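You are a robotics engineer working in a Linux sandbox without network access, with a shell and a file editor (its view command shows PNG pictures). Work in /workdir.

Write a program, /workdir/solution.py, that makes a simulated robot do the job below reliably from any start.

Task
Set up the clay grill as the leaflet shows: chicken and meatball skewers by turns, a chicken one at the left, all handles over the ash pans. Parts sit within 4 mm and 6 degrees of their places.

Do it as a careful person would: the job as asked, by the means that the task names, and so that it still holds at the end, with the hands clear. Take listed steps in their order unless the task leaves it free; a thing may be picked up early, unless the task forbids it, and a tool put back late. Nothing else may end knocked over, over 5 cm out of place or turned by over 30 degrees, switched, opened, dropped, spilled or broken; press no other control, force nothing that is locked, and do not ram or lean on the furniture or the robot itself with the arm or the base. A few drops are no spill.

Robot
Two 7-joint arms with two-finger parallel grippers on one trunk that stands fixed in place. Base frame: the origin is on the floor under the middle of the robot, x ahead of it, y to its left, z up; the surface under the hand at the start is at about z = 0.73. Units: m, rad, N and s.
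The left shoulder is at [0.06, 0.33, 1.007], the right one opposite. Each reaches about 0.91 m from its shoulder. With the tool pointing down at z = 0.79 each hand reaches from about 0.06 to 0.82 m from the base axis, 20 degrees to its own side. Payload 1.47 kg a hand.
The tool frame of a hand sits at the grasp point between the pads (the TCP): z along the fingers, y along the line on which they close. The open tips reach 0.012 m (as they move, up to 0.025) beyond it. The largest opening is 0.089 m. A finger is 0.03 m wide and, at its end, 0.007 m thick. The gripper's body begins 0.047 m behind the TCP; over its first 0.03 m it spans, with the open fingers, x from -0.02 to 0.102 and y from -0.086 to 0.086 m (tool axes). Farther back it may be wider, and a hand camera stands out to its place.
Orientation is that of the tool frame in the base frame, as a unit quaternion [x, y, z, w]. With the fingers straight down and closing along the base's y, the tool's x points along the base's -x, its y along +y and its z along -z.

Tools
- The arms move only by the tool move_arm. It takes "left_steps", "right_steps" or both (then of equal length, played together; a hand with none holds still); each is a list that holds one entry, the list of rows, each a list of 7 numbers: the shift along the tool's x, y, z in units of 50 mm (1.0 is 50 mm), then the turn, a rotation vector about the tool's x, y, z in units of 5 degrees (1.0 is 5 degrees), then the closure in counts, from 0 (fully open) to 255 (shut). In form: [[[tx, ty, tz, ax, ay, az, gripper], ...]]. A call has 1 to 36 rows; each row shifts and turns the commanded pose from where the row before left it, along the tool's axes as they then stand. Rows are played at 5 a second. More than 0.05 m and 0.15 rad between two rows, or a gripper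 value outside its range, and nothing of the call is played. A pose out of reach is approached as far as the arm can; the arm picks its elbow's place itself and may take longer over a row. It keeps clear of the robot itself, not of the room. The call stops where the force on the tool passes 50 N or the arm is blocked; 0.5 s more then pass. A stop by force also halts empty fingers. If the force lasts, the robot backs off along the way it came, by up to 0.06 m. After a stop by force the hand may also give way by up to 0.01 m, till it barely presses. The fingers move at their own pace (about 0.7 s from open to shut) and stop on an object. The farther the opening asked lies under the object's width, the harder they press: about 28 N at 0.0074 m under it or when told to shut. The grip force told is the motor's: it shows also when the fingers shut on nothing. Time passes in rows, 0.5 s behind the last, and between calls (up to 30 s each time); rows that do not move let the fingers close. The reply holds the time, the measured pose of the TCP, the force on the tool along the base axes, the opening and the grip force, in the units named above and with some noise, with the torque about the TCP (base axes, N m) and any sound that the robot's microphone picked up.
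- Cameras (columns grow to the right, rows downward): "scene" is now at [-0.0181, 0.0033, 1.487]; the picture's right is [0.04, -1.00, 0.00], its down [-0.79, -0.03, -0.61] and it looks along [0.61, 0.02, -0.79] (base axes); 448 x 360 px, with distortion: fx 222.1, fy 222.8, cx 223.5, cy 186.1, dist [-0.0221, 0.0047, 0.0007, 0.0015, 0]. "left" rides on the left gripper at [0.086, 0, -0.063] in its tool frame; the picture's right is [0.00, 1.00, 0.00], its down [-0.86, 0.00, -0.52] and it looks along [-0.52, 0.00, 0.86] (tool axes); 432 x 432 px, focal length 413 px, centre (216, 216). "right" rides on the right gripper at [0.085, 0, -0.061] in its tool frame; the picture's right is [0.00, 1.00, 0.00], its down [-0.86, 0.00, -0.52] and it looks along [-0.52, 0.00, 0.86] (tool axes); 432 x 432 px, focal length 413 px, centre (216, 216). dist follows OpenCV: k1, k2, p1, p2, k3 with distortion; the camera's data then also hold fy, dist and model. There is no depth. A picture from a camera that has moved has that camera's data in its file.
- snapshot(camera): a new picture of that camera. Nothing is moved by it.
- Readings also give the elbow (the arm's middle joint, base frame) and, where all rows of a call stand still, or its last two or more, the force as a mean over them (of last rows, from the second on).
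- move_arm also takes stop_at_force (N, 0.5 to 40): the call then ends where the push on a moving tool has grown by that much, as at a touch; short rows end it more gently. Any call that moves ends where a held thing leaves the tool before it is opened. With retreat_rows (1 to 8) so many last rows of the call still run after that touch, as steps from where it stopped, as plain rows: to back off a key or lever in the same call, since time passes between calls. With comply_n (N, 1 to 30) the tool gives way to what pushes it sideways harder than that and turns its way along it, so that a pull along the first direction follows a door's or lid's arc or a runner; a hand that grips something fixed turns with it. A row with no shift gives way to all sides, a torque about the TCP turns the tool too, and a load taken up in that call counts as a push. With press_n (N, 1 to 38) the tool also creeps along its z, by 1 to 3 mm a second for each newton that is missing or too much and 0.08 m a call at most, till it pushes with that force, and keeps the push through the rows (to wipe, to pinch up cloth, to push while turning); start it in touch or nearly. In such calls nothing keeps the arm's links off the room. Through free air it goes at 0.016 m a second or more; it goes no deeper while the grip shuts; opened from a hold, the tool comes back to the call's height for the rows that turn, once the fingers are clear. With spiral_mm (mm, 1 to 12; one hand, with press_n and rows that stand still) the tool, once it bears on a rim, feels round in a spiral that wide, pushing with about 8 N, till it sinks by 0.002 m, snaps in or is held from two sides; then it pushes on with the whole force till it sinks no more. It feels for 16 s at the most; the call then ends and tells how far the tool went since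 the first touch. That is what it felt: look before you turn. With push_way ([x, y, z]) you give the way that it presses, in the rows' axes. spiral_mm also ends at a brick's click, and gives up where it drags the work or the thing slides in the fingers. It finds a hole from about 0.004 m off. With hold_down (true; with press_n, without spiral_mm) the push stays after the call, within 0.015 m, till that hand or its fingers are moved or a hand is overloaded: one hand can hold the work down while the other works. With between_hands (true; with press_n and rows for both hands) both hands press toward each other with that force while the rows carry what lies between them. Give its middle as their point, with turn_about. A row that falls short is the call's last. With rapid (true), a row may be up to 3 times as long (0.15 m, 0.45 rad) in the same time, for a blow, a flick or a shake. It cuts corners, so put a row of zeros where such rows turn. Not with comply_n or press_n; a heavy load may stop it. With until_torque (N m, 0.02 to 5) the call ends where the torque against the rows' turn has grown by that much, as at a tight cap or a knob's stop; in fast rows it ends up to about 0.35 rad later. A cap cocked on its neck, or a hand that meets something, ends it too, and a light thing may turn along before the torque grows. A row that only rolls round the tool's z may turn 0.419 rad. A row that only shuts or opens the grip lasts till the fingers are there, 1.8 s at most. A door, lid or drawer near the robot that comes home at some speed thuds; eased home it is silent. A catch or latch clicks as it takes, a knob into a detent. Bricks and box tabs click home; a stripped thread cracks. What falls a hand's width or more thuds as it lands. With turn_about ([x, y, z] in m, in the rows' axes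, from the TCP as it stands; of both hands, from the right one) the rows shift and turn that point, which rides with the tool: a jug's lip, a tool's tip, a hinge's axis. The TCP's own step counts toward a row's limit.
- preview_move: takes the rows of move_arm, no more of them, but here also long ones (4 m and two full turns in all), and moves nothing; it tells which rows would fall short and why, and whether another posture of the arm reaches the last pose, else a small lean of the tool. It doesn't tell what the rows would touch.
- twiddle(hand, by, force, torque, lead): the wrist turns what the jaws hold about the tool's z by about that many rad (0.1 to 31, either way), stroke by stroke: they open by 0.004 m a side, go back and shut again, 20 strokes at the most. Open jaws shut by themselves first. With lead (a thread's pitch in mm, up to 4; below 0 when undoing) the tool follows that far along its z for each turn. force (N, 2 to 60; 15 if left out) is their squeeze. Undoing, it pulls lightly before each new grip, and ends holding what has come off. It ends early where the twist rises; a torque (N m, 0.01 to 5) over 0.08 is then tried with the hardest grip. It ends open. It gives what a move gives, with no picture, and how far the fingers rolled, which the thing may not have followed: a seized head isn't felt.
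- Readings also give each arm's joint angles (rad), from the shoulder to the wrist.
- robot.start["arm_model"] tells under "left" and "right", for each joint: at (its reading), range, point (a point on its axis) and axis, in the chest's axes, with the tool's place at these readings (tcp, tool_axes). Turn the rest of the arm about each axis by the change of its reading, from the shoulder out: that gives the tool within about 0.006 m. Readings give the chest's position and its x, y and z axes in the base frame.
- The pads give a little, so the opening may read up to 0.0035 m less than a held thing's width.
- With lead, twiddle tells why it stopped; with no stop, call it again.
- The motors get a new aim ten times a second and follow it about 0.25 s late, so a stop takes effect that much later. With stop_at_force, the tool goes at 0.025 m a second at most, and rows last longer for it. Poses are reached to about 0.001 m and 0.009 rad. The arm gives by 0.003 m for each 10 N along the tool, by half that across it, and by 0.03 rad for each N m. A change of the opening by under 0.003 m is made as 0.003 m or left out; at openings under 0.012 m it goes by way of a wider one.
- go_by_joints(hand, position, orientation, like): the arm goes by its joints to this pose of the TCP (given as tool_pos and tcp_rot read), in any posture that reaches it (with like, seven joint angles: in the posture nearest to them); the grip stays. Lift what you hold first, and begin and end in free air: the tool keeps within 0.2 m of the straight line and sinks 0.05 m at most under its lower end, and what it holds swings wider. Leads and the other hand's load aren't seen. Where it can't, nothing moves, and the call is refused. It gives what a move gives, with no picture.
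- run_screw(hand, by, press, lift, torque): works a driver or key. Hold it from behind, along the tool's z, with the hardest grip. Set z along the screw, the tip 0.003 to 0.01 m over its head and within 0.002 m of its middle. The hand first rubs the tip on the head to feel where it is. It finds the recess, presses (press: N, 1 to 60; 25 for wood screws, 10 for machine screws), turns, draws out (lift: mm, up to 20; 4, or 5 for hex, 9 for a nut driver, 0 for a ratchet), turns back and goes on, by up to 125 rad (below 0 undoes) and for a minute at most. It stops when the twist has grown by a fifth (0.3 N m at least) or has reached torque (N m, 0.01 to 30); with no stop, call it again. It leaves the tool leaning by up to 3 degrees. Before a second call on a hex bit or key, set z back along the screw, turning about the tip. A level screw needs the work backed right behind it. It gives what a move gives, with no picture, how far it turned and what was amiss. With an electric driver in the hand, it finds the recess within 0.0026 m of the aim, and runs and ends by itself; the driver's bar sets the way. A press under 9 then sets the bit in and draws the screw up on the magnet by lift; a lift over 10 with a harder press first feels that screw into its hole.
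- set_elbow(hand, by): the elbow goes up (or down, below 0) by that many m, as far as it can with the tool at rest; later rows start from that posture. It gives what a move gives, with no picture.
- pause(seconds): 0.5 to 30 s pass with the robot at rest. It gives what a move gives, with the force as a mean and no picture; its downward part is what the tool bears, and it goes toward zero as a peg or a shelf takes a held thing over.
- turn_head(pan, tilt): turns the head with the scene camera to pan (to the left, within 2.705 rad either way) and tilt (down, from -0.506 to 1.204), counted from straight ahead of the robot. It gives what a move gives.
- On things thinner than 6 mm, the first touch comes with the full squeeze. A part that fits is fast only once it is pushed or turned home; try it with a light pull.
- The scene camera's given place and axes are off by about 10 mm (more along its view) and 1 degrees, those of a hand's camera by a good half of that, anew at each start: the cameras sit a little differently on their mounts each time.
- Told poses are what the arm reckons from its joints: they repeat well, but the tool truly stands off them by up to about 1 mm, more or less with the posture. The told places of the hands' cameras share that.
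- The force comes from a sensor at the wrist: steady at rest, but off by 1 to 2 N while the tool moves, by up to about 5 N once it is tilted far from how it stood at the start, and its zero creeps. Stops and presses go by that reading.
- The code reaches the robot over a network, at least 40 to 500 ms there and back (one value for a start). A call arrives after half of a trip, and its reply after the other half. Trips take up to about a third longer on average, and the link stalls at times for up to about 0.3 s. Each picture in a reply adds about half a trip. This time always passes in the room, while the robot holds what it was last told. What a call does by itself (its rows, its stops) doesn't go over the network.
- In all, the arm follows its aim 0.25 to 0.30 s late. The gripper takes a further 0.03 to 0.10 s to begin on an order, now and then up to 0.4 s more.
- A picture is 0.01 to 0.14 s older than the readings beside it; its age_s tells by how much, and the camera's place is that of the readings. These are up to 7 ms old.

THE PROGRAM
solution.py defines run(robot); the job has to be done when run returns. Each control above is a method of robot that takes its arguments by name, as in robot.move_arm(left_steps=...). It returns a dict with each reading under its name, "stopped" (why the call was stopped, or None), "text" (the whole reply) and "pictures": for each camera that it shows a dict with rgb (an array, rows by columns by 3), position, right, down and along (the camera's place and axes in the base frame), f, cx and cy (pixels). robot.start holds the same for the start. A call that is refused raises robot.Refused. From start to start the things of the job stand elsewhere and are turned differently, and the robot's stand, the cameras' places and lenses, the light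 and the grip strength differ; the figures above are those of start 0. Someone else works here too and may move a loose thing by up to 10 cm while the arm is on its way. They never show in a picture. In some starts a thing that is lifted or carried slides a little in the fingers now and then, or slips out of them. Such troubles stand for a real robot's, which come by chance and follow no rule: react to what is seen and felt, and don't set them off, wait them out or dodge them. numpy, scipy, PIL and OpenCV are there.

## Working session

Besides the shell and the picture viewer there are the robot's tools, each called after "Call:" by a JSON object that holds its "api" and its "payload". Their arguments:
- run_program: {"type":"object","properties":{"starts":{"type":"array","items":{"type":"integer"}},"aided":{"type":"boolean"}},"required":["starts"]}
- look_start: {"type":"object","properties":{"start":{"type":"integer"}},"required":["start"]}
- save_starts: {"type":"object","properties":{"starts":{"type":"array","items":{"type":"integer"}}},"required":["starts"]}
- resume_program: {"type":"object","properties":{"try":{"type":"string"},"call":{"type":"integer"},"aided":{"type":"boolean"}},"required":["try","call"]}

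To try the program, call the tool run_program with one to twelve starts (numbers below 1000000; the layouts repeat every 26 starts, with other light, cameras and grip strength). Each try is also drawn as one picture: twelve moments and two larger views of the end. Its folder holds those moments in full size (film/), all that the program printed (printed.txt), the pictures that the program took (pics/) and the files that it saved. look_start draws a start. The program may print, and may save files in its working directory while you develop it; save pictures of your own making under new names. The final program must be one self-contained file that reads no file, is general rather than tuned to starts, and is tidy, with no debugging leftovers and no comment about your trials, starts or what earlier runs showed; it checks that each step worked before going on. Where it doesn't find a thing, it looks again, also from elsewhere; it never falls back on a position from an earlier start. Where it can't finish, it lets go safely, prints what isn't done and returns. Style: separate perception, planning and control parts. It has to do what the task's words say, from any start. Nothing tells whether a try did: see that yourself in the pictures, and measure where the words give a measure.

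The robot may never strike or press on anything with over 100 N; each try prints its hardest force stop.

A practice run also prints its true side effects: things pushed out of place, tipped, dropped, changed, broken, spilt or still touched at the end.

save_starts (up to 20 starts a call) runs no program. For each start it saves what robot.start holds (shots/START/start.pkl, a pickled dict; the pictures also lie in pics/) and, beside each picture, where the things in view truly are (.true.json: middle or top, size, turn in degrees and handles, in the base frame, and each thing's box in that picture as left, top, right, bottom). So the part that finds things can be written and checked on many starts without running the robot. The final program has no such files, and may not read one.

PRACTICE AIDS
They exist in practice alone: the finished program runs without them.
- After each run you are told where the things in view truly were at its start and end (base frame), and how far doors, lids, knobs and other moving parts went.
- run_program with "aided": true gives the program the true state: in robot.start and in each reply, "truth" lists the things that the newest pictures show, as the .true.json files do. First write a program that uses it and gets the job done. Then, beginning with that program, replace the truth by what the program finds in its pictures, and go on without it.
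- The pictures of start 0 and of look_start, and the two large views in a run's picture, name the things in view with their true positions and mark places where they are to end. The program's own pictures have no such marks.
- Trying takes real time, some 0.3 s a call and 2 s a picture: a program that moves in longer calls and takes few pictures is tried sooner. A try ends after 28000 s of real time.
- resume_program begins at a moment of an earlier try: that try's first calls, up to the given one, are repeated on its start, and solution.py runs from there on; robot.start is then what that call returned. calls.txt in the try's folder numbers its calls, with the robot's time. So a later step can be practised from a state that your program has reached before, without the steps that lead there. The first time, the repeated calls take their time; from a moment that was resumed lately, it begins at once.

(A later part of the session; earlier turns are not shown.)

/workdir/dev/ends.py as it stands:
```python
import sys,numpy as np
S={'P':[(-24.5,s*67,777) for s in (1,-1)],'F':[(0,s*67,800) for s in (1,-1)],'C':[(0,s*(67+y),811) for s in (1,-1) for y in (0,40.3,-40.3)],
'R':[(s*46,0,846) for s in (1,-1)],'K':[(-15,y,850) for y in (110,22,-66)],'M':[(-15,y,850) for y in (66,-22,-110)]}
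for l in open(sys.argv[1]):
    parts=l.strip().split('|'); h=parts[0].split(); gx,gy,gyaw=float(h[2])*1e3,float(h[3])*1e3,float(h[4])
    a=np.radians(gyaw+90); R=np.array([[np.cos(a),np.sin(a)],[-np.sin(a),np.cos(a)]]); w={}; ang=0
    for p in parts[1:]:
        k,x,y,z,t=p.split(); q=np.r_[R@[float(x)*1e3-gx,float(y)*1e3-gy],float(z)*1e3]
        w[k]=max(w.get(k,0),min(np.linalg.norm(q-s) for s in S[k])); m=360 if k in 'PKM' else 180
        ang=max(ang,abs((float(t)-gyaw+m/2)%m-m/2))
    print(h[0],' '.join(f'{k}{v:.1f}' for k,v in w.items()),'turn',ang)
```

Call:
{"api": "run_program", "payload": {"starts": [25,131,132,133,134,135,136,137,138,141,142,165]}}

```text
start 25: the program ran to its end; ended at 818 s after 458 calls; force stops 0; side effects: none; picture: runs/028_start25/film.png
truly, at the start (base frame, m): clay grill middle [0.611, 0.067, 0.787], turned -93.0 degrees; ash pan middle [0.565, 0.506, 0.742], turned -85.0 degrees; fire grate middle [0.749, 0.504, 0.74], turned -77.0 degrees; charcoal stick middle [0.766, 0.28, 0.744], turned -106.0 degrees; charcoal stick middle [0.842, 0.373, 0.744], turned -70.0 degrees; skewer rail middle [0.468, 0.22, 0.741], turned -89.0 degrees; ash pan middle [0.483, -0.395, 0.742], turned -68.0 degrees; fire grate middle [0.773, -0.394, 0.74], turned -64.0 degrees; charcoal stick middle [0.743, -0.137, 0.744], turned -71.0 degrees; charcoal stick middle [0.747, -0.211, 0.744], turned -90.0 degrees; charcoal stick middle [0.854, -0.251, 0.744], turned -121.0 degrees; skewer rail middle [0.471, -0.141, 0.741], turned -81.0 degrees; chicken skewer middle [0.605, 0.38, 0.748], turned -87.0 degrees; meatball skewer middle [0.604, -0.152, 0.748], turned -89.0 degrees; chicken skewer middle [0.608,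 0.326, 0.748], turned -87.0 degrees; meatball skewer middle [0.605, -0.206, 0.748], turned -89.0 degrees
truly, at the end (base frame, m): clay grill middle [0.611, 0.067, 0.787], turned -93.0 degrees; ash pan middle [0.589, 0.134, 0.777], turned -93.0 degrees; fire grate middle [0.615, 0.133, 0.8], turned -93.0 degrees; charcoal stick middle [0.613, 0.093, 0.811], turned 87.0 degrees; charcoal stick middle [0.616, 0.173, 0.811], turned -93.0 degrees; charcoal stick middle [0.614, 0.132, 0.811], turned 87.0 degrees; skewer rail middle [0.566, 0.069, 0.846], turned -93.0 degrees; ash pan middle [0.582, 0.0, 0.777], turned -93.0 degrees; fire grate middle [0.609, 0.0, 0.8], turned -93.0 degrees; charcoal stick middle [0.609, 0.04, 0.811], turned 88.0 degrees; charcoal stick middle [0.606, -0.041, 0.811], turned -93.0 degrees; charcoal stick middle [0.608, 0.0, 0.811], turned -92.0 degrees; skewer rail middle [0.657, 0.064, 0.846], turned -93.0 degrees; chicken skewer middle [0.602, 0.177, 0.85], turned -93.0 degrees; meatball skewer middle [0.59, -0.043, 0.85], turned -93.0 degrees; chicken skewer middle [0.597, 0.088, 0.85], turned -93.0 degrees
left fire grate: it slipped out of the fingers
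charcoal stick 2: it slipped out of the fingers
The grill is set up.

start 131: the program ran to its end; ended at 784 s after 441 calls; force stops 0; side effects: none; picture: runs/028_start131/film.png
truly, at the start (base frame, m): clay grill middle [0.609, 0.04, 0.787], turned -94.0 degrees; ash pan middle [0.487, 0.495, 0.742], turned -99.0 degrees; fire grate middle [0.768, 0.505, 0.74], turned -67.0 degrees; charcoal stick middle [0.77, 0.313, 0.744], turned -99.0 degrees; charcoal stick middle [0.775, 0.371, 0.744], turned -84.0 degrees; skewer rail middle [0.382, 0.138, 0.741], turned -102.0 degrees; ash pan middle [0.503, -0.394, 0.742], turned -80.0 degrees; fire grate middle [0.808, -0.374, 0.74], turned -68.0 degrees; charcoal stick middle [0.765, -0.084, 0.744], turned -104.0 degrees; charcoal stick middle [0.842, -0.187, 0.744], turned -113.0 degrees; charcoal stick middle [0.767, -0.238, 0.744], turned -95.0 degrees; skewer rail middle [0.47, -0.009, 0.741], turned -99.0 degrees; chicken skewer middle [0.615, 0.379, 0.748], turned -87.0 degrees; meatball skewer middle [0.62, -0.168, 0.748], turned -86.0 degrees; chicken skewer middle [0.617, 0.326, 0.748], turned -87.0 degrees; meatball skewer middle [0.624, -0.222, 0.748], turned -86.0 degrees
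truly, at the end (base frame, m): clay grill middle [0.609, 0.04, 0.787], turned -94.0 degrees; ash pan middle [0.587, 0.108, 0.777], turned -94.0 degrees; fire grate middle [0.613, 0.107, 0.8], turned -94.0 degrees; charcoal stick middle [0.611, 0.066, 0.811], turned 86.0 degrees; charcoal stick middle [0.616, 0.147, 0.811], turned 86.0 degrees; charcoal stick middle [0.613, 0.106, 0.811], turned 87.0 degrees; skewer rail middle [0.656, 0.037, 0.846], turned -94.0 degrees; ash pan middle [0.578, -0.026, 0.777], turned -94.0 degrees; fire grate middle [0.605, -0.028, 0.8], turned -94.0 degrees; charcoal stick middle [0.607, 0.014, 0.811], turned -93.0 degrees; charcoal stick middle [0.602, -0.067, 0.811], turned 87.0 degrees; charcoal stick middle [0.605, -0.027, 0.811], turned -94.0 degrees; skewer rail middle [0.563, 0.044, 0.846], turned -94.0 degrees; chicken skewer middle [0.601, 0.152, 0.85], turned -93.0 degrees; meatball skewer middle [0.586, -0.068, 0.85], turned -94.0 degrees; chicken skewer middle [0.596, 0.064, 0.85], turned -93.0 degrees
charcoal stick 1: it slipped out of the fingers
The grill is set up.

start 132: the program ran to its end; ended at 799 s after 449 calls; force stops 0; side effects: none; picture: runs/028_start132/film.png
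truly, at the start (base frame, m): clay grill middle [0.638, 0.052, 0.787], turned -86.0 degrees; ash pan middle [0.477, 0.508, 0.742], turned -67.0 degrees; fire grate middle [0.828, 0.503, 0.74], turned -94.0 degrees; charcoal stick middle [0.757, 0.25, 0.744], turned -86.0 degrees; charcoal stick middle [0.76, 0.303, 0.744], turned -90.0 degrees; charcoal stick middle [0.797, 0.372, 0.744], turned -78.0 degrees; skewer rail middle [0.41, 0.109, 0.741], turned -82.0 degrees; ash pan middle [0.561, -0.425, 0.742], turned -103.0 degrees; fire grate middle [0.747, -0.401, 0.74], turned -98.0 degrees; charcoal stick middle [0.765, -0.147, 0.744], turned -94.0 degrees; charcoal stick middle [0.756, -0.207, 0.744], turned -85.0 degrees; charcoal stick middle [0.848, -0.231, 0.744], turned -98.0 degrees; skewer rail middle [0.482, -0.16, 0.741], turned -85.0 degrees; chicken skewer middle [0.602, 0.369, 0.748], turned -93.0 degrees; meatball skewer middle [0.609, -0.168, 0.748], turned -83.0 degrees; chicken skewer middle [0.6, 0.315, 0.748], turned -93.0 degrees
truly, at the end (base frame, m): clay grill middle [0.639, 0.052, 0.787], turned -86.0 degrees; ash pan middle [0.608, 0.117, 0.777], turned -86.0 degrees; fire grate middle [0.635, 0.119, 0.8], turned -86.0 degrees; charcoal stick middle [0.637, 0.079, 0.811], turned -86.0 degrees; charcoal stick middle [0.63, 0.158, 0.811], turned -86.0 degrees; charcoal stick middle [0.634, 0.118, 0.811], turned 94.0 degrees; skewer rail middle [0.592, 0.049, 0.846], turned -86.0 degrees; ash pan middle [0.618, -0.016, 0.777], turned -86.0 degrees; fire grate middle [0.645, -0.015, 0.8], turned -86.0 degrees; charcoal stick middle [0.641, 0.024, 0.811], turned -86.0 degrees; charcoal stick middle [0.646, -0.056, 0.811], turned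 -86.0 degrees; charcoal stick middle [0.644, -0.014, 0.811], turned 94.0 degrees; skewer rail middle [0.685, 0.054, 0.846], turned -86.0 degrees; chicken skewer middle [0.615, 0.161, 0.85], turned -86.0 degrees; meatball skewer middle [0.631, -0.059, 0.85], turned -86.0 degrees; chicken skewer middle [0.622, 0.072, 0.85], turned -86.0 degrees
right ash pan: it slipped out of the fingers
front rail: it slipped out of the fingers
The grill is set up.

start 133: the program ran to its end; ended at 735 s after 415 calls; force stops 0; side effects: none; picture: runs/028_start133/film.png
truly, at the start (base frame, m): clay grill middle [0.622, 0.061, 0.787], turned -88.0 degrees; ash pan middle [0.622, 0.51, 0.742], turned -125.0 degrees; fire grate middle [0.883, 0.414, 0.74], turned -72.0 degrees; charcoal stick middle [0.761, 0.23, 0.744], turned -97.0 degrees; charcoal stick middle [0.739, 0.289, 0.744], turned -94.0 degrees; charcoal stick middle [0.756, 0.382, 0.744], turned -106.0 degrees; skewer rail middle [0.417, 0.187, 0.741], turned -94.0 degrees; ash pan middle [0.595, -0.424, 0.742], turned -83.0 degrees; fire grate middle [0.892, -0.256, 0.74], turned -70.0 degrees; charcoal stick middle [0.756, -0.073, 0.744], turned -117.0 degrees; charcoal stick middle [0.76, -0.176, 0.744], turned -100.0 degrees; charcoal stick middle [0.756, -0.319, 0.744], turned -63.0 degrees; skewer rail middle [0.432, -0.123, 0.741], turned -70.0 degrees; chicken skewer middle [0.608, 0.376, 0.748], turned -94.0 degrees; meatball skewer middle [0.607, -0.163, 0.748], turned -93.0 degrees; chicken skewer middle [0.605, 0.322, 0.748], turned -94.0 degrees
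truly, at the end (base frame, m): clay grill middle [0.622, 0.061, 0.787], turned -88.0 degrees; ash pan middle [0.594, 0.128, 0.777], turned -88.0 degrees; fire grate middle [0.62, 0.127, 0.8], turned -88.0 degrees; charcoal stick middle [0.62, 0.087, 0.811], turned 91.0 degrees; charcoal stick middle [0.619, 0.168, 0.811], turned 91.0 degrees; charcoal stick middle [0.62, 0.127, 0.811], turned 92.0 degrees; skewer rail middle [0.576, 0.06, 0.846], turned -88.0 degrees; ash pan middle [0.598, -0.007, 0.777], turned -88.0 degrees; fire grate middle [0.624, -0.006, 0.8], turned -88.0 degrees; charcoal stick middle [0.622, 0.033, 0.811], turned 92.0 degrees; charcoal stick middle [0.625, -0.046, 0.811], turned -88.0 degrees; charcoal stick middle [0.624, -0.006, 0.811], turned 92.0 degrees; skewer rail middle [0.668, 0.063, 0.846], turned -88.0 degrees; chicken skewer middle [0.603, 0.17, 0.85], turned -88.0 degrees; meatball skewer middle [0.609, -0.05, 0.85], turned -88.0 degrees; chicken skewer middle [0.606, 0.082, 0.85], turned -88.0 degrees
left ash pan: it is not where it was
The grill is set up.

start 134: the program ran to its end; ended at 724 s after 405 calls; force stops 0; side effects: none; picture: runs/028_start134/film.png
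truly, at the start (base frame, m): clay grill middle [0.622, 0.066, 0.787], turned -96.0 degrees; ash pan middle [0.703, 0.496, 0.742], turned -106.0 degrees; fire grate middle [0.901, 0.396, 0.74], turned -92.0 degrees; charcoal stick middle [0.801, 0.245, 0.744], turned -97.0 degrees; charcoal stick middle [0.766, 0.307, 0.744], turned -99.0 degrees; charcoal stick middle [0.743, 0.389, 0.744], turned -82.0 degrees; skewer rail middle [0.385, 0.078, 0.741], turned -116.0 degrees; ash pan middle [0.52, -0.419, 0.742], turned -79.0 degrees; fire grate middle [0.823, -0.366, 0.74], turned -87.0 degrees; charcoal stick middle [0.765, -0.104, 0.744], turned -91.0 degrees; charcoal stick middle [0.772, -0.212, 0.744], turned -89.0 degrees; charcoal stick middle [0.76, -0.266, 0.744], turned -90.0 degrees; skewer rail middle [0.493, -0.062, 0.741], turned -97.0 degrees; chicken skewer middle [0.614, 0.376, 0.748], turned -90.0 degrees; meatball skewer middle [0.631, -0.171, 0.748], turned -89.0 degrees; chicken skewer middle [0.614, 0.322, 0.748], turned -90.0 degrees
truly, at the end (base frame, m): clay grill middle [0.622, 0.066, 0.787], turned -96.0 degrees; ash pan middle [0.603, 0.136, 0.777], turned -96.0 degrees; fire grate middle [0.629, 0.132, 0.8], turned -96.0 degrees; charcoal stick middle [0.626, 0.093, 0.811], turned 84.0 degrees; charcoal stick middle [0.632, 0.173, 0.811], turned 84.0 degrees; charcoal stick middle [0.63, 0.134, 0.811], turned -95.0 degrees; skewer rail middle [0.576, 0.071, 0.846], turned -96.0 degrees; ash pan middle [0.59, 0.002, 0.777], turned -96.0 degrees; fire grate middle [0.617, -0.001, 0.8], turned -96.0 degrees; charcoal stick middle [0.62, 0.039, 0.811], turned -96.0 degrees; charcoal stick middle [0.612, -0.04, 0.811], turned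 85.0 degrees; charcoal stick middle [0.616, -0.001, 0.811], turned -96.0 degrees; skewer rail middle [0.668, 0.061, 0.846], turned -96.0 degrees; chicken skewer middle [0.617, 0.177, 0.85], turned -96.0 degrees; meatball skewer middle [0.596, -0.043, 0.85], turned -96.0 degrees; chicken skewer middle [0.609, 0.09, 0.85], turned -96.0 degrees
The grill is set up.

start 135: the program ran to its end; ended at 777 s after 423 calls; force stops 0; side effects: none; picture: runs/028_start135/film.png
truly, at the start (base frame, m): clay grill middle [0.6, 0.062, 0.787], turned -89.0 degrees; ash pan middle [0.649, 0.499, 0.742], turned -88.0 degrees; fire grate middle [0.825, 0.478, 0.74], turned -101.0 degrees; charcoal stick middle [0.847, 0.286, 0.744], turned -62.0 degrees; charcoal stick middle [0.767, 0.274, 0.744], turned -60.0 degrees; skewer rail middle [0.428, 0.215, 0.741], turned -69.0 degrees; ash pan middle [0.476, -0.379, 0.742], turned -103.0 degrees; fire grate middle [0.769, -0.417, 0.74], turned -89.0 degrees; charcoal stick middle [0.728, -0.085, 0.744], turned -96.0 degrees; charcoal stick middle [0.765, -0.179, 0.744], turned -58.0 degrees; charcoal stick middle [0.754, -0.248, 0.744], turned -69.0 degrees; skewer rail middle [0.402, -0.083, 0.741], turned -75.0 degrees; chicken skewer middle [0.617, 0.375, 0.748], turned -88.0 degrees; meatball skewer middle [0.612, -0.152, 0.748], turned -88.0 degrees; chicken skewer middle [0.62, 0.321, 0.748], turned -88.0 degrees; meatball skewer middle [0.614, -0.206, 0.748], turned -88.0 degrees
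truly, at the end (base frame, m): clay grill middle [0.6, 0.062, 0.787], turned -89.0 degrees; ash pan middle [0.573, 0.13, 0.777], turned -89.0 degrees; fire grate middle [0.6, 0.129, 0.8], turned -89.0 degrees; charcoal stick middle [0.6, 0.089, 0.811], turned -89.0 degrees; charcoal stick middle [0.598, 0.13, 0.811], turned 91.0 degrees; charcoal stick middle [0.598, 0.168, 0.811], turned -89.0 degrees; skewer rail middle [0.646, 0.063, 0.846], turned -89.0 degrees; ash pan middle [0.575, -0.005, 0.777], turned -89.0 degrees; fire grate middle [0.602, -0.004, 0.8], turned -89.0 degrees; charcoal stick middle [0.6, 0.035, 0.811], turned 90.0 degrees; charcoal stick middle [0.601, -0.045, 0.811], turned -89.0 degrees; charcoal stick middle [0.601, -0.005, 0.811], turned 91.0 degrees; skewer rail middle [0.554, 0.062, 0.846], turned -89.0 degrees; chicken skewer middle [0.583, 0.172, 0.85], turned -89.0 degrees; meatball skewer middle [0.586, -0.048, 0.85], turned -89.0 degrees; chicken skewer middle [0.584, 0.084, 0.85], turned -89.0 degrees
charcoal stick 3: it is not where it was
The grill is set up.

start 136: the program ran to its end; ended at 771 s after 415 calls; force stops 0; side effects: none; picture: runs/028_start136/film.png
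truly, at the start (base frame, m): clay grill middle [0.65, 0.05, 0.787], turned -90.0 degrees; ash pan middle [0.571, 0.519, 0.742], turned -57.0 degrees; fire grate middle [0.78, 0.519, 0.74], turned -61.0 degrees; charcoal stick middle [0.767, 0.24, 0.744], turned -85.0 degrees; charcoal stick middle [0.761, 0.296, 0.744], turned -86.0 degrees; charcoal stick middle [0.761, 0.378, 0.744], turned -88.0 degrees; skewer rail middle [0.396, 0.089, 0.741], turned -68.0 degrees; ash pan middle [0.506, -0.406, 0.742], turned -67.0 degrees; fire grate middle [0.749, -0.43, 0.74], turned -83.0 degrees; charcoal stick middle [0.846, -0.102, 0.744], turned -93.0 degrees; charcoal stick middle [0.825, -0.166, 0.744], turned -118.0 degrees; charcoal stick middle [0.777, -0.289, 0.744], turned -98.0 degrees; skewer rail middle [0.479, -0.15, 0.741], turned -91.0 degrees; chicken skewer middle [0.617, 0.373, 0.748], turned -86.0 degrees; meatball skewer middle [0.627, -0.166, 0.748], turned -95.0 degrees; chicken skewer middle [0.621, 0.319, 0.748], turned -86.0 degrees
truly, at the end (base frame, m): clay grill middle [0.65, 0.05, 0.787], turned -90.0 degrees; ash pan middle [0.624, 0.118, 0.777], turned -90.0 degrees; fire grate middle [0.651, 0.117, 0.8], turned -90.0 degrees; charcoal stick middle [0.65, 0.077, 0.811], turned -90.0 degrees; charcoal stick middle [0.65, 0.158, 0.811], turned -90.0 degrees; charcoal stick middle [0.65, 0.115, 0.811], turned 90.0 degrees; skewer rail middle [0.604, 0.05, 0.846], turned -90.0 degrees; ash pan middle [0.624, -0.017, 0.777], turned -90.0 degrees; fire grate middle [0.651, -0.017, 0.8], turned -90.0 degrees; charcoal stick middle [0.65, 0.023, 0.811], turned 90.0 degrees; charcoal stick middle [0.649, -0.057, 0.811], turned 90.0 degrees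; charcoal stick middle [0.649, -0.017, 0.811], turned -90.0 degrees; skewer rail middle [0.696, 0.051, 0.846], turned -90.0 degrees; chicken skewer middle [0.635, 0.16, 0.85], turned -90.0 degrees; meatball skewer middle [0.634, -0.059, 0.85], turned -90.0 degrees; chicken skewer middle [0.634, 0.072, 0.85], turned -90.0 degrees
The grill is set up.

start 137: the program ran to its end; ended at 759 s after 420 calls; force stops 0; side effects: none; picture: runs/028_start137/film.png
truly, at the start (base frame, m): clay grill middle [0.652, 0.048, 0.787], turned -89.0 degrees; ash pan middle [0.543, 0.523, 0.742], turned -89.0 degrees; fire grate middle [0.743, 0.493, 0.74], turned -85.0 degrees; charcoal stick middle [0.751, 0.244, 0.744], turned -89.0 degrees; charcoal stick middle [0.764, 0.313, 0.744], turned -83.0 degrees; charcoal stick middle [0.753, 0.396, 0.744], turned -94.0 degrees; skewer rail middle [0.414, 0.161, 0.741], turned -110.0 degrees; ash pan middle [0.467, -0.38, 0.742], turned -105.0 degrees; fire grate middle [0.808, -0.392, 0.74], turned -93.0 degrees; charcoal stick middle [0.775, -0.129, 0.744], turned -105.0 degrees; charcoal stick middle [0.862, -0.159, 0.744], turned -127.0 degrees; charcoal stick middle [0.84, -0.242, 0.744], turned -115.0 degrees; skewer rail middle [0.459, -0.148, 0.741], turned -90.0 degrees; chicken skewer middle [0.603, 0.361, 0.748], turned -93.0 degrees; meatball skewer middle [0.617, -0.159, 0.748], turned -89.0 degrees; chicken skewer middle [0.6, 0.307, 0.748], turned -93.0 degrees
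truly, at the end (base frame, m): clay grill middle [0.652, 0.048, 0.787], turned -89.0 degrees; ash pan middle [0.625, 0.116, 0.777], turned -89.0 degrees; fire grate middle [0.651, 0.115, 0.8], turned -89.0 degrees; charcoal stick middle [0.652, 0.075, 0.811], turned -89.0 degrees; charcoal stick middle [0.65, 0.155, 0.811], turned -89.0 degrees; charcoal stick middle [0.65, 0.115, 0.811], turned 91.0 degrees; skewer rail middle [0.606, 0.048, 0.846], turned -89.0 degrees; ash pan middle [0.627, -0.019, 0.777], turned -89.0 degrees; fire grate middle [0.653, -0.018, 0.8], turned -89.0 degrees; charcoal stick middle [0.652, 0.021, 0.811], turned -89.0 degrees; charcoal stick middle [0.653, -0.058, 0.811], turned 91.0 degrees; charcoal stick middle [0.653, -0.018, 0.811], turned 91.0 degrees; skewer rail middle [0.698, 0.05, 0.846], turned -89.0 degrees; chicken skewer middle [0.636, 0.159, 0.85], turned -89.0 degrees; meatball skewer middle [0.638, -0.062, 0.85], turned -89.0 degrees; chicken skewer middle [0.636, 0.071, 0.85], turned -89.0 degrees
The grill is set up.

start 138: the program ran to its end; ended at 790 s after 429 calls; force stops 0; side effects: none; picture: runs/028_start138/film.png
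truly, at the start (base frame, m): clay grill middle [0.604, 0.059, 0.787], turned -85.0 degrees; ash pan middle [0.579, 0.513, 0.742], turned -60.0 degrees; fire grate middle [0.869, 0.425, 0.74], turned -73.0 degrees; charcoal stick middle [0.835, 0.234, 0.744], turned -70.0 degrees; charcoal stick middle [0.744, 0.288, 0.744], turned -95.0 degrees; skewer rail middle [0.386, 0.098, 0.741], turned -71.0 degrees; ash pan middle [0.553, -0.403, 0.742], turned -123.0 degrees; fire grate middle [0.764, -0.386, 0.74], turned -80.0 degrees; charcoal stick middle [0.8, -0.03, 0.744], turned -63.0 degrees; charcoal stick middle [0.8, -0.212, 0.744], turned -103.0 degrees; charcoal stick middle [0.767, -0.268, 0.744], turned -91.0 degrees; skewer rail middle [0.47, -0.129, 0.741], turned -90.0 degrees; chicken skewer middle [0.603, 0.385, 0.748], turned -92.0 degrees; meatball skewer middle [0.627, -0.155, 0.748], turned -90.0 degrees; chicken skewer middle [0.601, 0.331, 0.748], turned -92.0 degrees; meatball skewer middle [0.627, -0.209, 0.748], turned -90.0 degrees
truly, at the end (base frame, m): clay grill middle [0.604, 0.059, 0.787], turned -85.0 degrees; ash pan middle [0.573, 0.124, 0.777], turned -85.0 degrees; fire grate middle [0.598, 0.126, 0.8], turned -85.0 degrees; charcoal stick middle [0.602, 0.086, 0.811], turned 95.0 degrees; charcoal stick middle [0.595, 0.166, 0.811], turned 95.0 degrees; charcoal stick middle [0.599, 0.127, 0.811], turned 95.0 degrees; skewer rail middle [0.558, 0.056, 0.846], turned -85.0 degrees; ash pan middle [0.584, -0.009, 0.777], turned -85.0 degrees; fire grate middle [0.611, -0.007, 0.8], turned -85.0 degrees; charcoal stick middle [0.607, 0.032, 0.811], turned 95.0 degrees; charcoal stick middle [0.613, -0.047, 0.811], turned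 95.0 degrees; charcoal stick middle [0.611, -0.008, 0.811], turned -85.0 degrees; skewer rail middle [0.651, 0.065, 0.846], turned -85.0 degrees; chicken skewer middle [0.579, 0.168, 0.85], turned -85.0 degrees; meatball skewer middle [0.6, -0.05, 0.85], turned -84.0 degrees; chicken skewer middle [0.587, 0.08, 0.85], turned -85.0 degrees
The grill is set up.

start 141: the program ran to its end; ended at 717 s after 408 calls; force stops 0; side effects: none; picture: runs/028_start141/film.png
truly, at the start (base frame, m): clay grill middle [0.649, 0.05, 0.787], turned -85.0 degrees; ash pan middle [0.57, 0.519, 0.742], turned -60.0 degrees; fire grate middle [0.782, 0.506, 0.74], turned -64.0 degrees; charcoal stick middle [0.76, 0.24, 0.744], turned -90.0 degrees; charcoal stick middle [0.766, 0.309, 0.744], turned -87.0 degrees; charcoal stick middle [0.771, 0.379, 0.744], turned -107.0 degrees; skewer rail middle [0.435, 0.112, 0.741], turned -80.0 degrees; ash pan middle [0.546, -0.408, 0.742], turned -77.0 degrees; fire grate middle [0.895, -0.266, 0.74], turned -61.0 degrees; charcoal stick middle [0.749, -0.15, 0.744], turned -95.0 degrees; charcoal stick middle [0.769, -0.212, 0.744], turned -94.0 degrees; charcoal stick middle [0.748, -0.277, 0.744], turned -111.0 degrees; skewer rail middle [0.49, -0.11, 0.741], turned -90.0 degrees; chicken skewer middle [0.618, 0.376, 0.748], turned -97.0 degrees; meatball skewer middle [0.61, -0.161, 0.748], turned -93.0 degrees; chicken skewer middle [0.612, 0.322, 0.748], turned -97.0 degrees
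truly, at the end (base frame, m): clay grill middle [0.649, 0.05, 0.787], turned -85.0 degrees; ash pan middle [0.618, 0.115, 0.777], turned -85.0 degrees; fire grate middle [0.645, 0.116, 0.8], turned -85.0 degrees; charcoal stick middle [0.647, 0.077, 0.811], turned 95.0 degrees; charcoal stick middle [0.64, 0.157, 0.811], turned -85.0 degrees; charcoal stick middle [0.643, 0.117, 0.811], turned 95.0 degrees; skewer rail middle [0.604, 0.047, 0.846], turned -85.0 degrees; ash pan middle [0.629, -0.018, 0.777], turned -85.0 degrees; fire grate middle [0.655, -0.016, 0.8], turned -85.0 degrees; charcoal stick middle [0.651, 0.024, 0.811], turned -85.0 degrees; charcoal stick middle [0.659, -0.057, 0.811], turned 95.0 degrees; charcoal stick middle [0.655, -0.017, 0.811], turned -85.0 degrees; skewer rail middle [0.695, 0.054, 0.846], turned -85.0 degrees; chicken skewer middle [0.624, 0.159, 0.85], turned -85.0 degrees; meatball skewer middle [0.644, -0.06, 0.85], turned -85.0 degrees; chicken skewer middle [0.632, 0.07, 0.85], turned -85.0 degrees
right fire grate: it slipped out of the fingers
The grill is set up.

start 142: the program ran to its end; ended at 754 s after 418 calls; force stops 0; side effects: none; picture: runs/028_start142/film.png
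truly, at the start (base frame, m): clay grill middle [0.616, 0.04, 0.787], turned -92.0 degrees; ash pan middle [0.623, 0.523, 0.742], turned -112.0 degrees; fire grate middle [0.874, 0.438, 0.74], turned -71.0 degrees; charcoal stick middle [0.764, 0.234, 0.744], turned -107.0 degrees; charcoal stick middle [0.764, 0.313, 0.744], turned -78.0 degrees; charcoal stick middle [0.763, 0.369, 0.744], turned -87.0 degrees; skewer rail middle [0.422, 0.143, 0.741], turned -105.0 degrees; ash pan middle [0.611, -0.407, 0.742], turned -76.0 degrees; fire grate middle [0.871, -0.297, 0.74], turned -91.0 degrees; charcoal stick middle [0.756, -0.095, 0.744], turned -124.0 degrees; charcoal stick middle [0.864, -0.157, 0.744], turned -108.0 degrees; charcoal stick middle [0.749, -0.29, 0.744], turned -64.0 degrees; skewer rail middle [0.49, -0.11, 0.741], turned -90.0 degrees; chicken skewer middle [0.623, 0.368, 0.748], turned -88.0 degrees; meatball skewer middle [0.603, -0.17, 0.748], turned -86.0 degrees; chicken skewer middle [0.625, 0.314, 0.748], turned -88.0 degrees
truly, at the end (base frame, m): clay grill middle [0.616, 0.04, 0.787], turned -92.0 degrees; ash pan middle [0.594, 0.107, 0.777], turned -92.0 degrees; fire grate middle [0.619, 0.106, 0.8], turned -92.0 degrees; charcoal stick middle [0.618, 0.067, 0.811], turned -92.0 degrees; charcoal stick middle [0.622, 0.147, 0.811], turned -93.0 degrees; charcoal stick middle [0.62, 0.106, 0.811], turned 88.0 degrees; skewer rail middle [0.57, 0.043, 0.846], turned -92.0 degrees; ash pan middle [0.588, -0.027, 0.777], turned -92.0 degrees; fire grate middle [0.614, -0.028, 0.8], turned -93.0 degrees; charcoal stick middle [0.615, 0.013, 0.811], turned -92.0 degrees; charcoal stick middle [0.612, -0.066, 0.811], turned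 88.0 degrees; charcoal stick middle [0.614, -0.027, 0.811], turned 87.0 degrees; skewer rail middle [0.662, 0.039, 0.846], turned -93.0 degrees; chicken skewer middle [0.606, 0.15, 0.85], turned -92.0 degrees; meatball skewer middle [0.597, -0.069, 0.85], turned -92.0 degrees; chicken skewer middle [0.602, 0.063, 0.85], turned -92.0 degrees
The grill is set up.

start 165: the program ran to its end; ended at 888 s after 422 calls; force stops 0; side effects: none; picture: runs/028_start165/film.png
truly, at the start (base frame, m): clay grill middle [0.612, 0.045, 0.787], turned -81.0 degrees; ash pan middle [0.544, 0.514, 0.742], turned -69.0 degrees; fire grate middle [0.779, 0.495, 0.74], turned -119.0 degrees; charcoal stick middle [0.76, 0.225, 0.744], turned -84.0 degrees; charcoal stick middle [0.752, 0.294, 0.744], turned -89.0 degrees; charcoal stick middle [0.762, 0.357, 0.744], turned -95.0 degrees; skewer rail middle [0.416, 0.165, 0.741], turned -100.0 degrees; ash pan middle [0.576, -0.417, 0.742], turned -91.0 degrees; fire grate middle [0.811, -0.386, 0.74], turned -97.0 degrees; charcoal stick middle [0.794, -0.103, 0.744], turned -87.0 degrees; charcoal stick middle [0.824, -0.2, 0.744], turned -122.0 degrees; charcoal stick middle [0.744, -0.235, 0.744], turned -75.0 degrees; skewer rail middle [0.464, -0.137, 0.741], turned -95.0 degrees; chicken skewer middle [0.612, 0.365, 0.748], turned -92.0 degrees; meatball skewer middle [0.6, -0.173, 0.748], turned -85.0 degrees; chicken skewer middle [0.611, 0.311, 0.748], turned -92.0 degrees
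truly, at the end (base frame, m): clay grill middle [0.612, 0.045, 0.787], turned -81.0 degrees; ash pan middle [0.577, 0.108, 0.777], turned -81.0 degrees; fire grate middle [0.602, 0.111, 0.8], turned -81.0 degrees; charcoal stick middle [0.608, 0.071, 0.811], turned -82.0 degrees; charcoal stick middle [0.596, 0.151, 0.811], turned -81.0 degrees; charcoal stick middle [0.602, 0.111, 0.811], turned 98.0 degrees; skewer rail middle [0.567, 0.038, 0.846], turned -81.0 degrees; ash pan middle [0.597, -0.025, 0.777], turned -81.0 degrees; fire grate middle [0.623, -0.021, 0.8], turned -81.0 degrees; charcoal stick middle [0.617, 0.018, 0.811], turned 99.0 degrees; charcoal stick middle [0.628, -0.061, 0.811], turned 99.0 degrees; charcoal stick middle [0.622, -0.021, 0.811], turned 99.0 degrees; skewer rail middle [0.658, 0.051, 0.846], turned -81.0 degrees; chicken skewer middle [0.581, 0.152, 0.85], turned -81.0 degrees; meatball skewer middle [0.614, -0.067, 0.85], turned -81.0 degrees; chicken skewer middle [0.595, 0.064, 0.85], turned -81.0 degrees
left ash pan: it is not where it was
The grill is set up.
```

```bash
cd /workdir/dev; cat > ends028.txt <<'E'
25 G .611 .067 -93|P .589 .134 .777 -93|F .615 .133 .8 -93|C .613 .093 .811 87|C .616 .173 .811 -93|C .614 .132 .811 87|R .566 .069 .846 -93|P .582 0 .777 -93|F .609 0 .8 -93|C .609 .04 .811 88|C .606 -.041 .811 -93|C .608 0 .811 -92|R .657 .064 .846 -93|K .602 .177 .85 -93|M .59 -.043 .85 -93|K .597 .088 .85 -93
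131 G .609 .04 -94|P .587 .108 .777 -94|F .613 .107 .8 -94|C .611 .066 .811 86|C .616 .147 .811 86|C .613 .106 .811 87|R .656 .037 .846 -94|P .578 -.026 .777 -94|F .605 -.028 .8 -94|C .607 .014 .811 -93|C .602 -.067 .811 87|C .605 -.027 .811 -94|R .563 .044 .846 -94|K .601 .152 .85 -93|M .586 -.068 .85 -94|K .596 .064 .85 -93
132 G .639 .052 -86|P .608 .117 .777 -86|F .635 .119 .8 -86|C .637 .079 .811 -86|C .63 .158 .811 -86|C .634 .118 .811 94|R .592 .049 .846 -86|P .618 -.016 .777 -86|F .645 -.015 .8 -86|C .641 .024 .811 -86|C .646 -.056 .811 -86|C .644 -.014 .811 94|R .685 .054 .846 -86|K .615 .161 .85 -86|M .631 -.059 .85 -86|K .622 .072 .85 -86
133 G .622 .061 -88|P .594 .128 .777 -88|F .62 .127 .8 -88|C .62 .087 .811 91|C .619 .168 .811 91|C .62 .127 .811 92|R .576 .06 .846 -88|P .598 -.007 .777 -88|F .624 -.006 .8 -88|C .622 .033 .811 92|C .625 -.046 .811 -88|C .624 -.006 .811 92|R .668 .063 .846 -88|K .603 .17 .85 -88|M .609 -.05 .85 -88|K .606 .082 .85 -88
134 G .622 .066 -96|P .603 .136 .777 -96|F .629 .132 .8 -96|C .626 .093 .811 84|C .632 .173 .811 84|C .63 .134 .811 -95|R .576 .071 .846 -96|P .59 .002 .777 -96|F .617 -.001 .8 -96|C .62 .039 .811 -96|C .612 -.04 .811 85|C .616 -.001 .811 -96|R .668 .061 .846 -96|K .617 .177 .85 -96|M .596 -.043 .85 -96|K .609 .09 .85 -96
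135 G .6 .062 -89|P .573 .13 .777 -89|F .6 .129 .8 -89|C .6 .089 .811 -89|C .598 .13 .811 91|C .598 .168 .811 -89|R .646 .063 .846 -89|P .575 -.005 .777 -89|F .602 -.004 .8 -89|C .6 .035 .811 90|C .601 -.045 .811 -89|C .601 -.005 .811 91|R .554 .062 .846 -89|K .583 .172 .85 -89|M .586 -.048 .85 -89|K .584 .084 .85 -89
136 G .65 .05 -90|P .624 .118 .777 -90|F .651 .117 .8 -90|C .65 .077 .811 -90|C .65 .158 .811 -90|C .65 .115 .811 90|R .604 .05 .846 -90|P .624 -.017 .777 -90|F .651 -.017 .8 -90|C .65 .023 .811 90|C .649 -.057 .811 90|C .649 -.017 .811 -90|R .696 .051 .846 -90|K .635 .16 .85 -90|M .634 -.059 .85 -90|K .634 .072 .85 -90
137 G .652 .048 -89|P .625 .116 .777 -89|F .651 .115 .8 -89|C .652 .075 .811 -89|C .65 .155 .811 -89|C .65 .115 .811 91|R .606 .048 .846 -89|P .627 -.019 .777 -89|F .653 -.018 .8 -89|C .652 .021 .811 -89|C .653 -.058 .811 91|C .653 -.018 .811 91|R .698 .05 .846 -89|K .636 .159 .85 -89|M .638 -.062 .85 -89|K .636 .071 .85 -89
138 G .604 .059 -85|P .573 .124 .777 -85|F .598 .126 .8 -85|C .602 .086 .811 95|C .595 .166 .811 95|C .599 .127 .811 95|R .558 .056 .846 -85|P .584 -.009 .777 -85|F .611 -.007 .8 -85|C .607 .032 .811 95|C .613 -.047 .811 95|C .611 -.008 .811 -85|R .651 .065 .846 -85|K .579 .168 .85 -85|M .6 -.05 .85 -84|K .587 .08 .85 -85
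141 G .649 .05 -85|P .618 .115 .777 -85|F .645 .116 .8 -85|C .647 .077 .811 95|C .64 .157 .811 -85|C .643 .117 .811 95|R .604 .047 .846 -85|P .629 -.018 .777 -85|F .655 -.016 .8 -85|C .651 .024 .811 -85|C .659 -.057 .811 95|C .655 -.017 .811 -85|R .695 .054 .846 -85|K .624 .159 .85 -85|M .644 -.06 .85 -85|K .632 .07 .85 -85
142 G .616 .04 -92|P .594 .107 .777 -92|F .619 .106 .8 -92|C .618 .067 .811 -92|C .622 .147 .811 -93|C .62 .106 .811 88|R .57 .043 .846 -92|P .588 -.027 .777 -92|F .614 -.028 .8 -93|C .615 .013 .811 -92|C .612 -.066 .811 88|C .614 -.027 .811 87|R .662 .039 .846 -93|K .606 .15 .85 -92|M .597 -.069 .85 -92|K .602 .063 .85 -92
165 G .612 .045 -81|P .577 .108 .777 -81|F .602 .111 .8 -81|C .608 .071 .811 -82|C .596 .151 .811 -81|C .602 .111 .811 98|R .567 .038 .846 -81|P .597 -.025 .777 -81|F .623 -.021 .8 -81|C .617 .018 .811 99|C .628 -.061 .811 99|C .622 -.021 .811 99|R .658 .051 .846 -81|K .581 .152 .85 -81|M .614 -.067 .85 -81|K .595 .064 .85 -81
E
python3 ends.py ends028.txt
python3 - <<'E'
import cv2,glob,numpy as np
ims=[]
for s in (25,131,132,133,134,135,136,137,138,141,142,165):
    f=sorted(glob.glob(f'/workdir/runs/028_start{s}/pics/*.png'))[-1]
    m=cv2.imread(f); m=(255*(m/255.)**0.75).astype(np.uint8)[40:380]
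    cv2.putText(m,str(s),(4,20),cv2.FONT_HERSHEY_SIMPLEX,0.7,(0,255,255),2); ims.append(m)
cv2.imwrite('/tmp/m.png',np.vstack([np.hstack(ims[i:i+4]) for i in range(0,12,4)]))
E
cat ../runs/028_start*/printed.txt | sort | uniq -c
```

```text
25 P1.7 F1.5 C2.0 R1.0 K1.8 M1.0 turn 1.0
131 P2.3 F1.3 C1.1 R1.1 K1.4 M0.8 turn 1.0
132 P1.9 F1.3 C1.8 R1.2 K1.4 M0.7 turn 0
133 P1.9 F1.0 C1.6 R0.6 K0.5 M1.9 turn 1.0
134 P1.8 F2.0 C1.7 R0.3 K1.6 M1.2 turn 1.0
135 P2.0 F1.3 C1.3 R0.8 K0.7 M1.0 turn 1.0
136 P1.8 F1.0 C2.0 R1.0 K1.0 M1.4 turn 0
137 P2.0 F1.0 C1.6 R1.2 K1.6 M1.0 turn 0
138 P1.7 F1.4 C1.5 R2.3 K0.9 M2.3 turn 1.0
141 P1.7 F2.0 C0.7 R1.3 K0.9 M1.0 turn 0
142 P1.5 F1.2 C2.3 R1.4 K1.2 M0.4 turn 1.0
165 P1.3 F0.5 C1.0 R1.3 K1.3 M1.1 turn 1.0
     12 The grill is set up.
      1 charcoal stick 1: it slipped out of the fingers
      1 charcoal stick 2: it slipped out of the fingers
      1 charcoal stick 3: it is not where it was
      1 front rail: it slipped out of the fingers
      2 left ash pan: it is not where it was
      1 left fire grate: it slipped out of the fingers
      1 right ash pan: it slipped out of the fingers
      1 right fire grate: it slipped out of the fingers
```

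View /tmp/m.png

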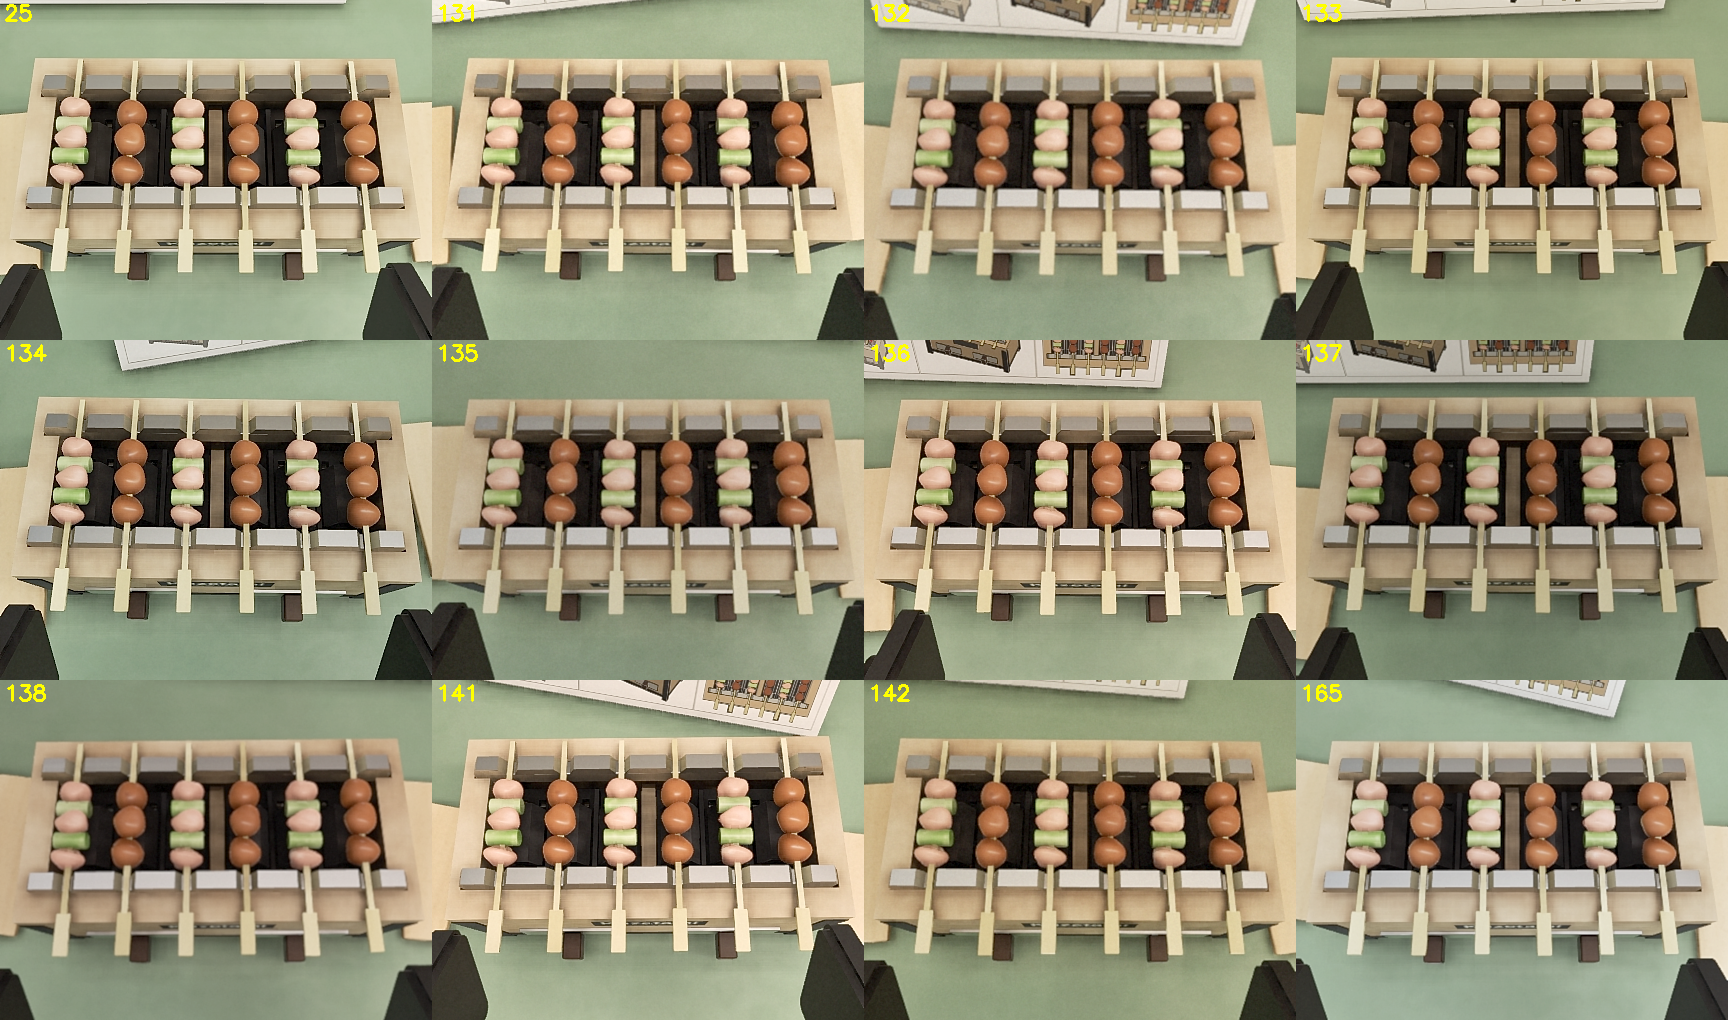

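View /workdir/runs/028_start25/film.png

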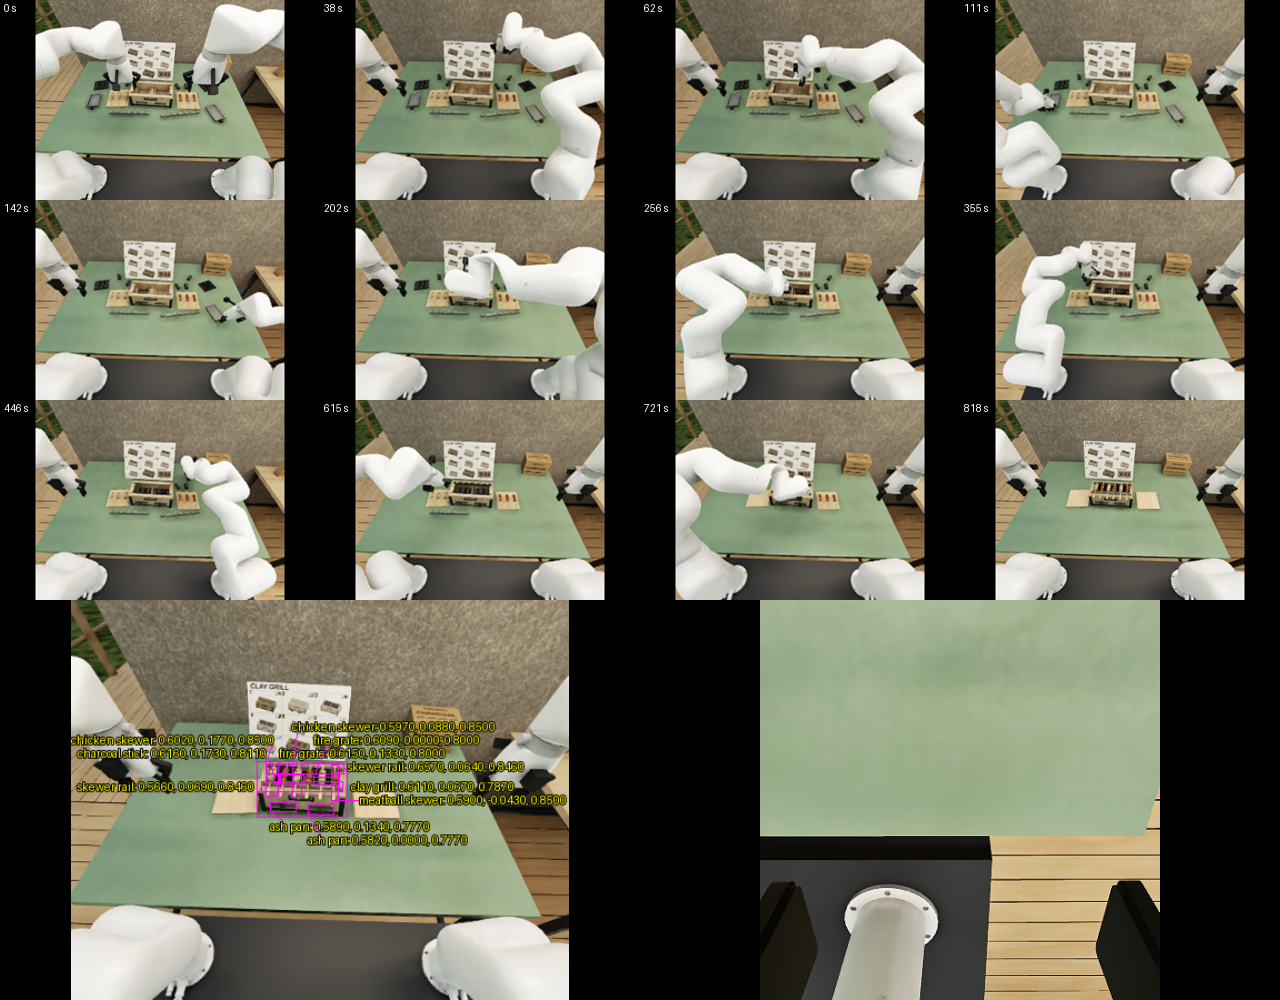

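```bash
cd /workdir; cmp solution.py runs/028_start25/solution.py && echo "solution.py is the tested file"; grep -n -i 'trial\|start [0-9]\|debug\|todo\|run 0' solution.py | head; grep -c 'print(' solution.py
```

```text
solution.py is the tested file
5
```

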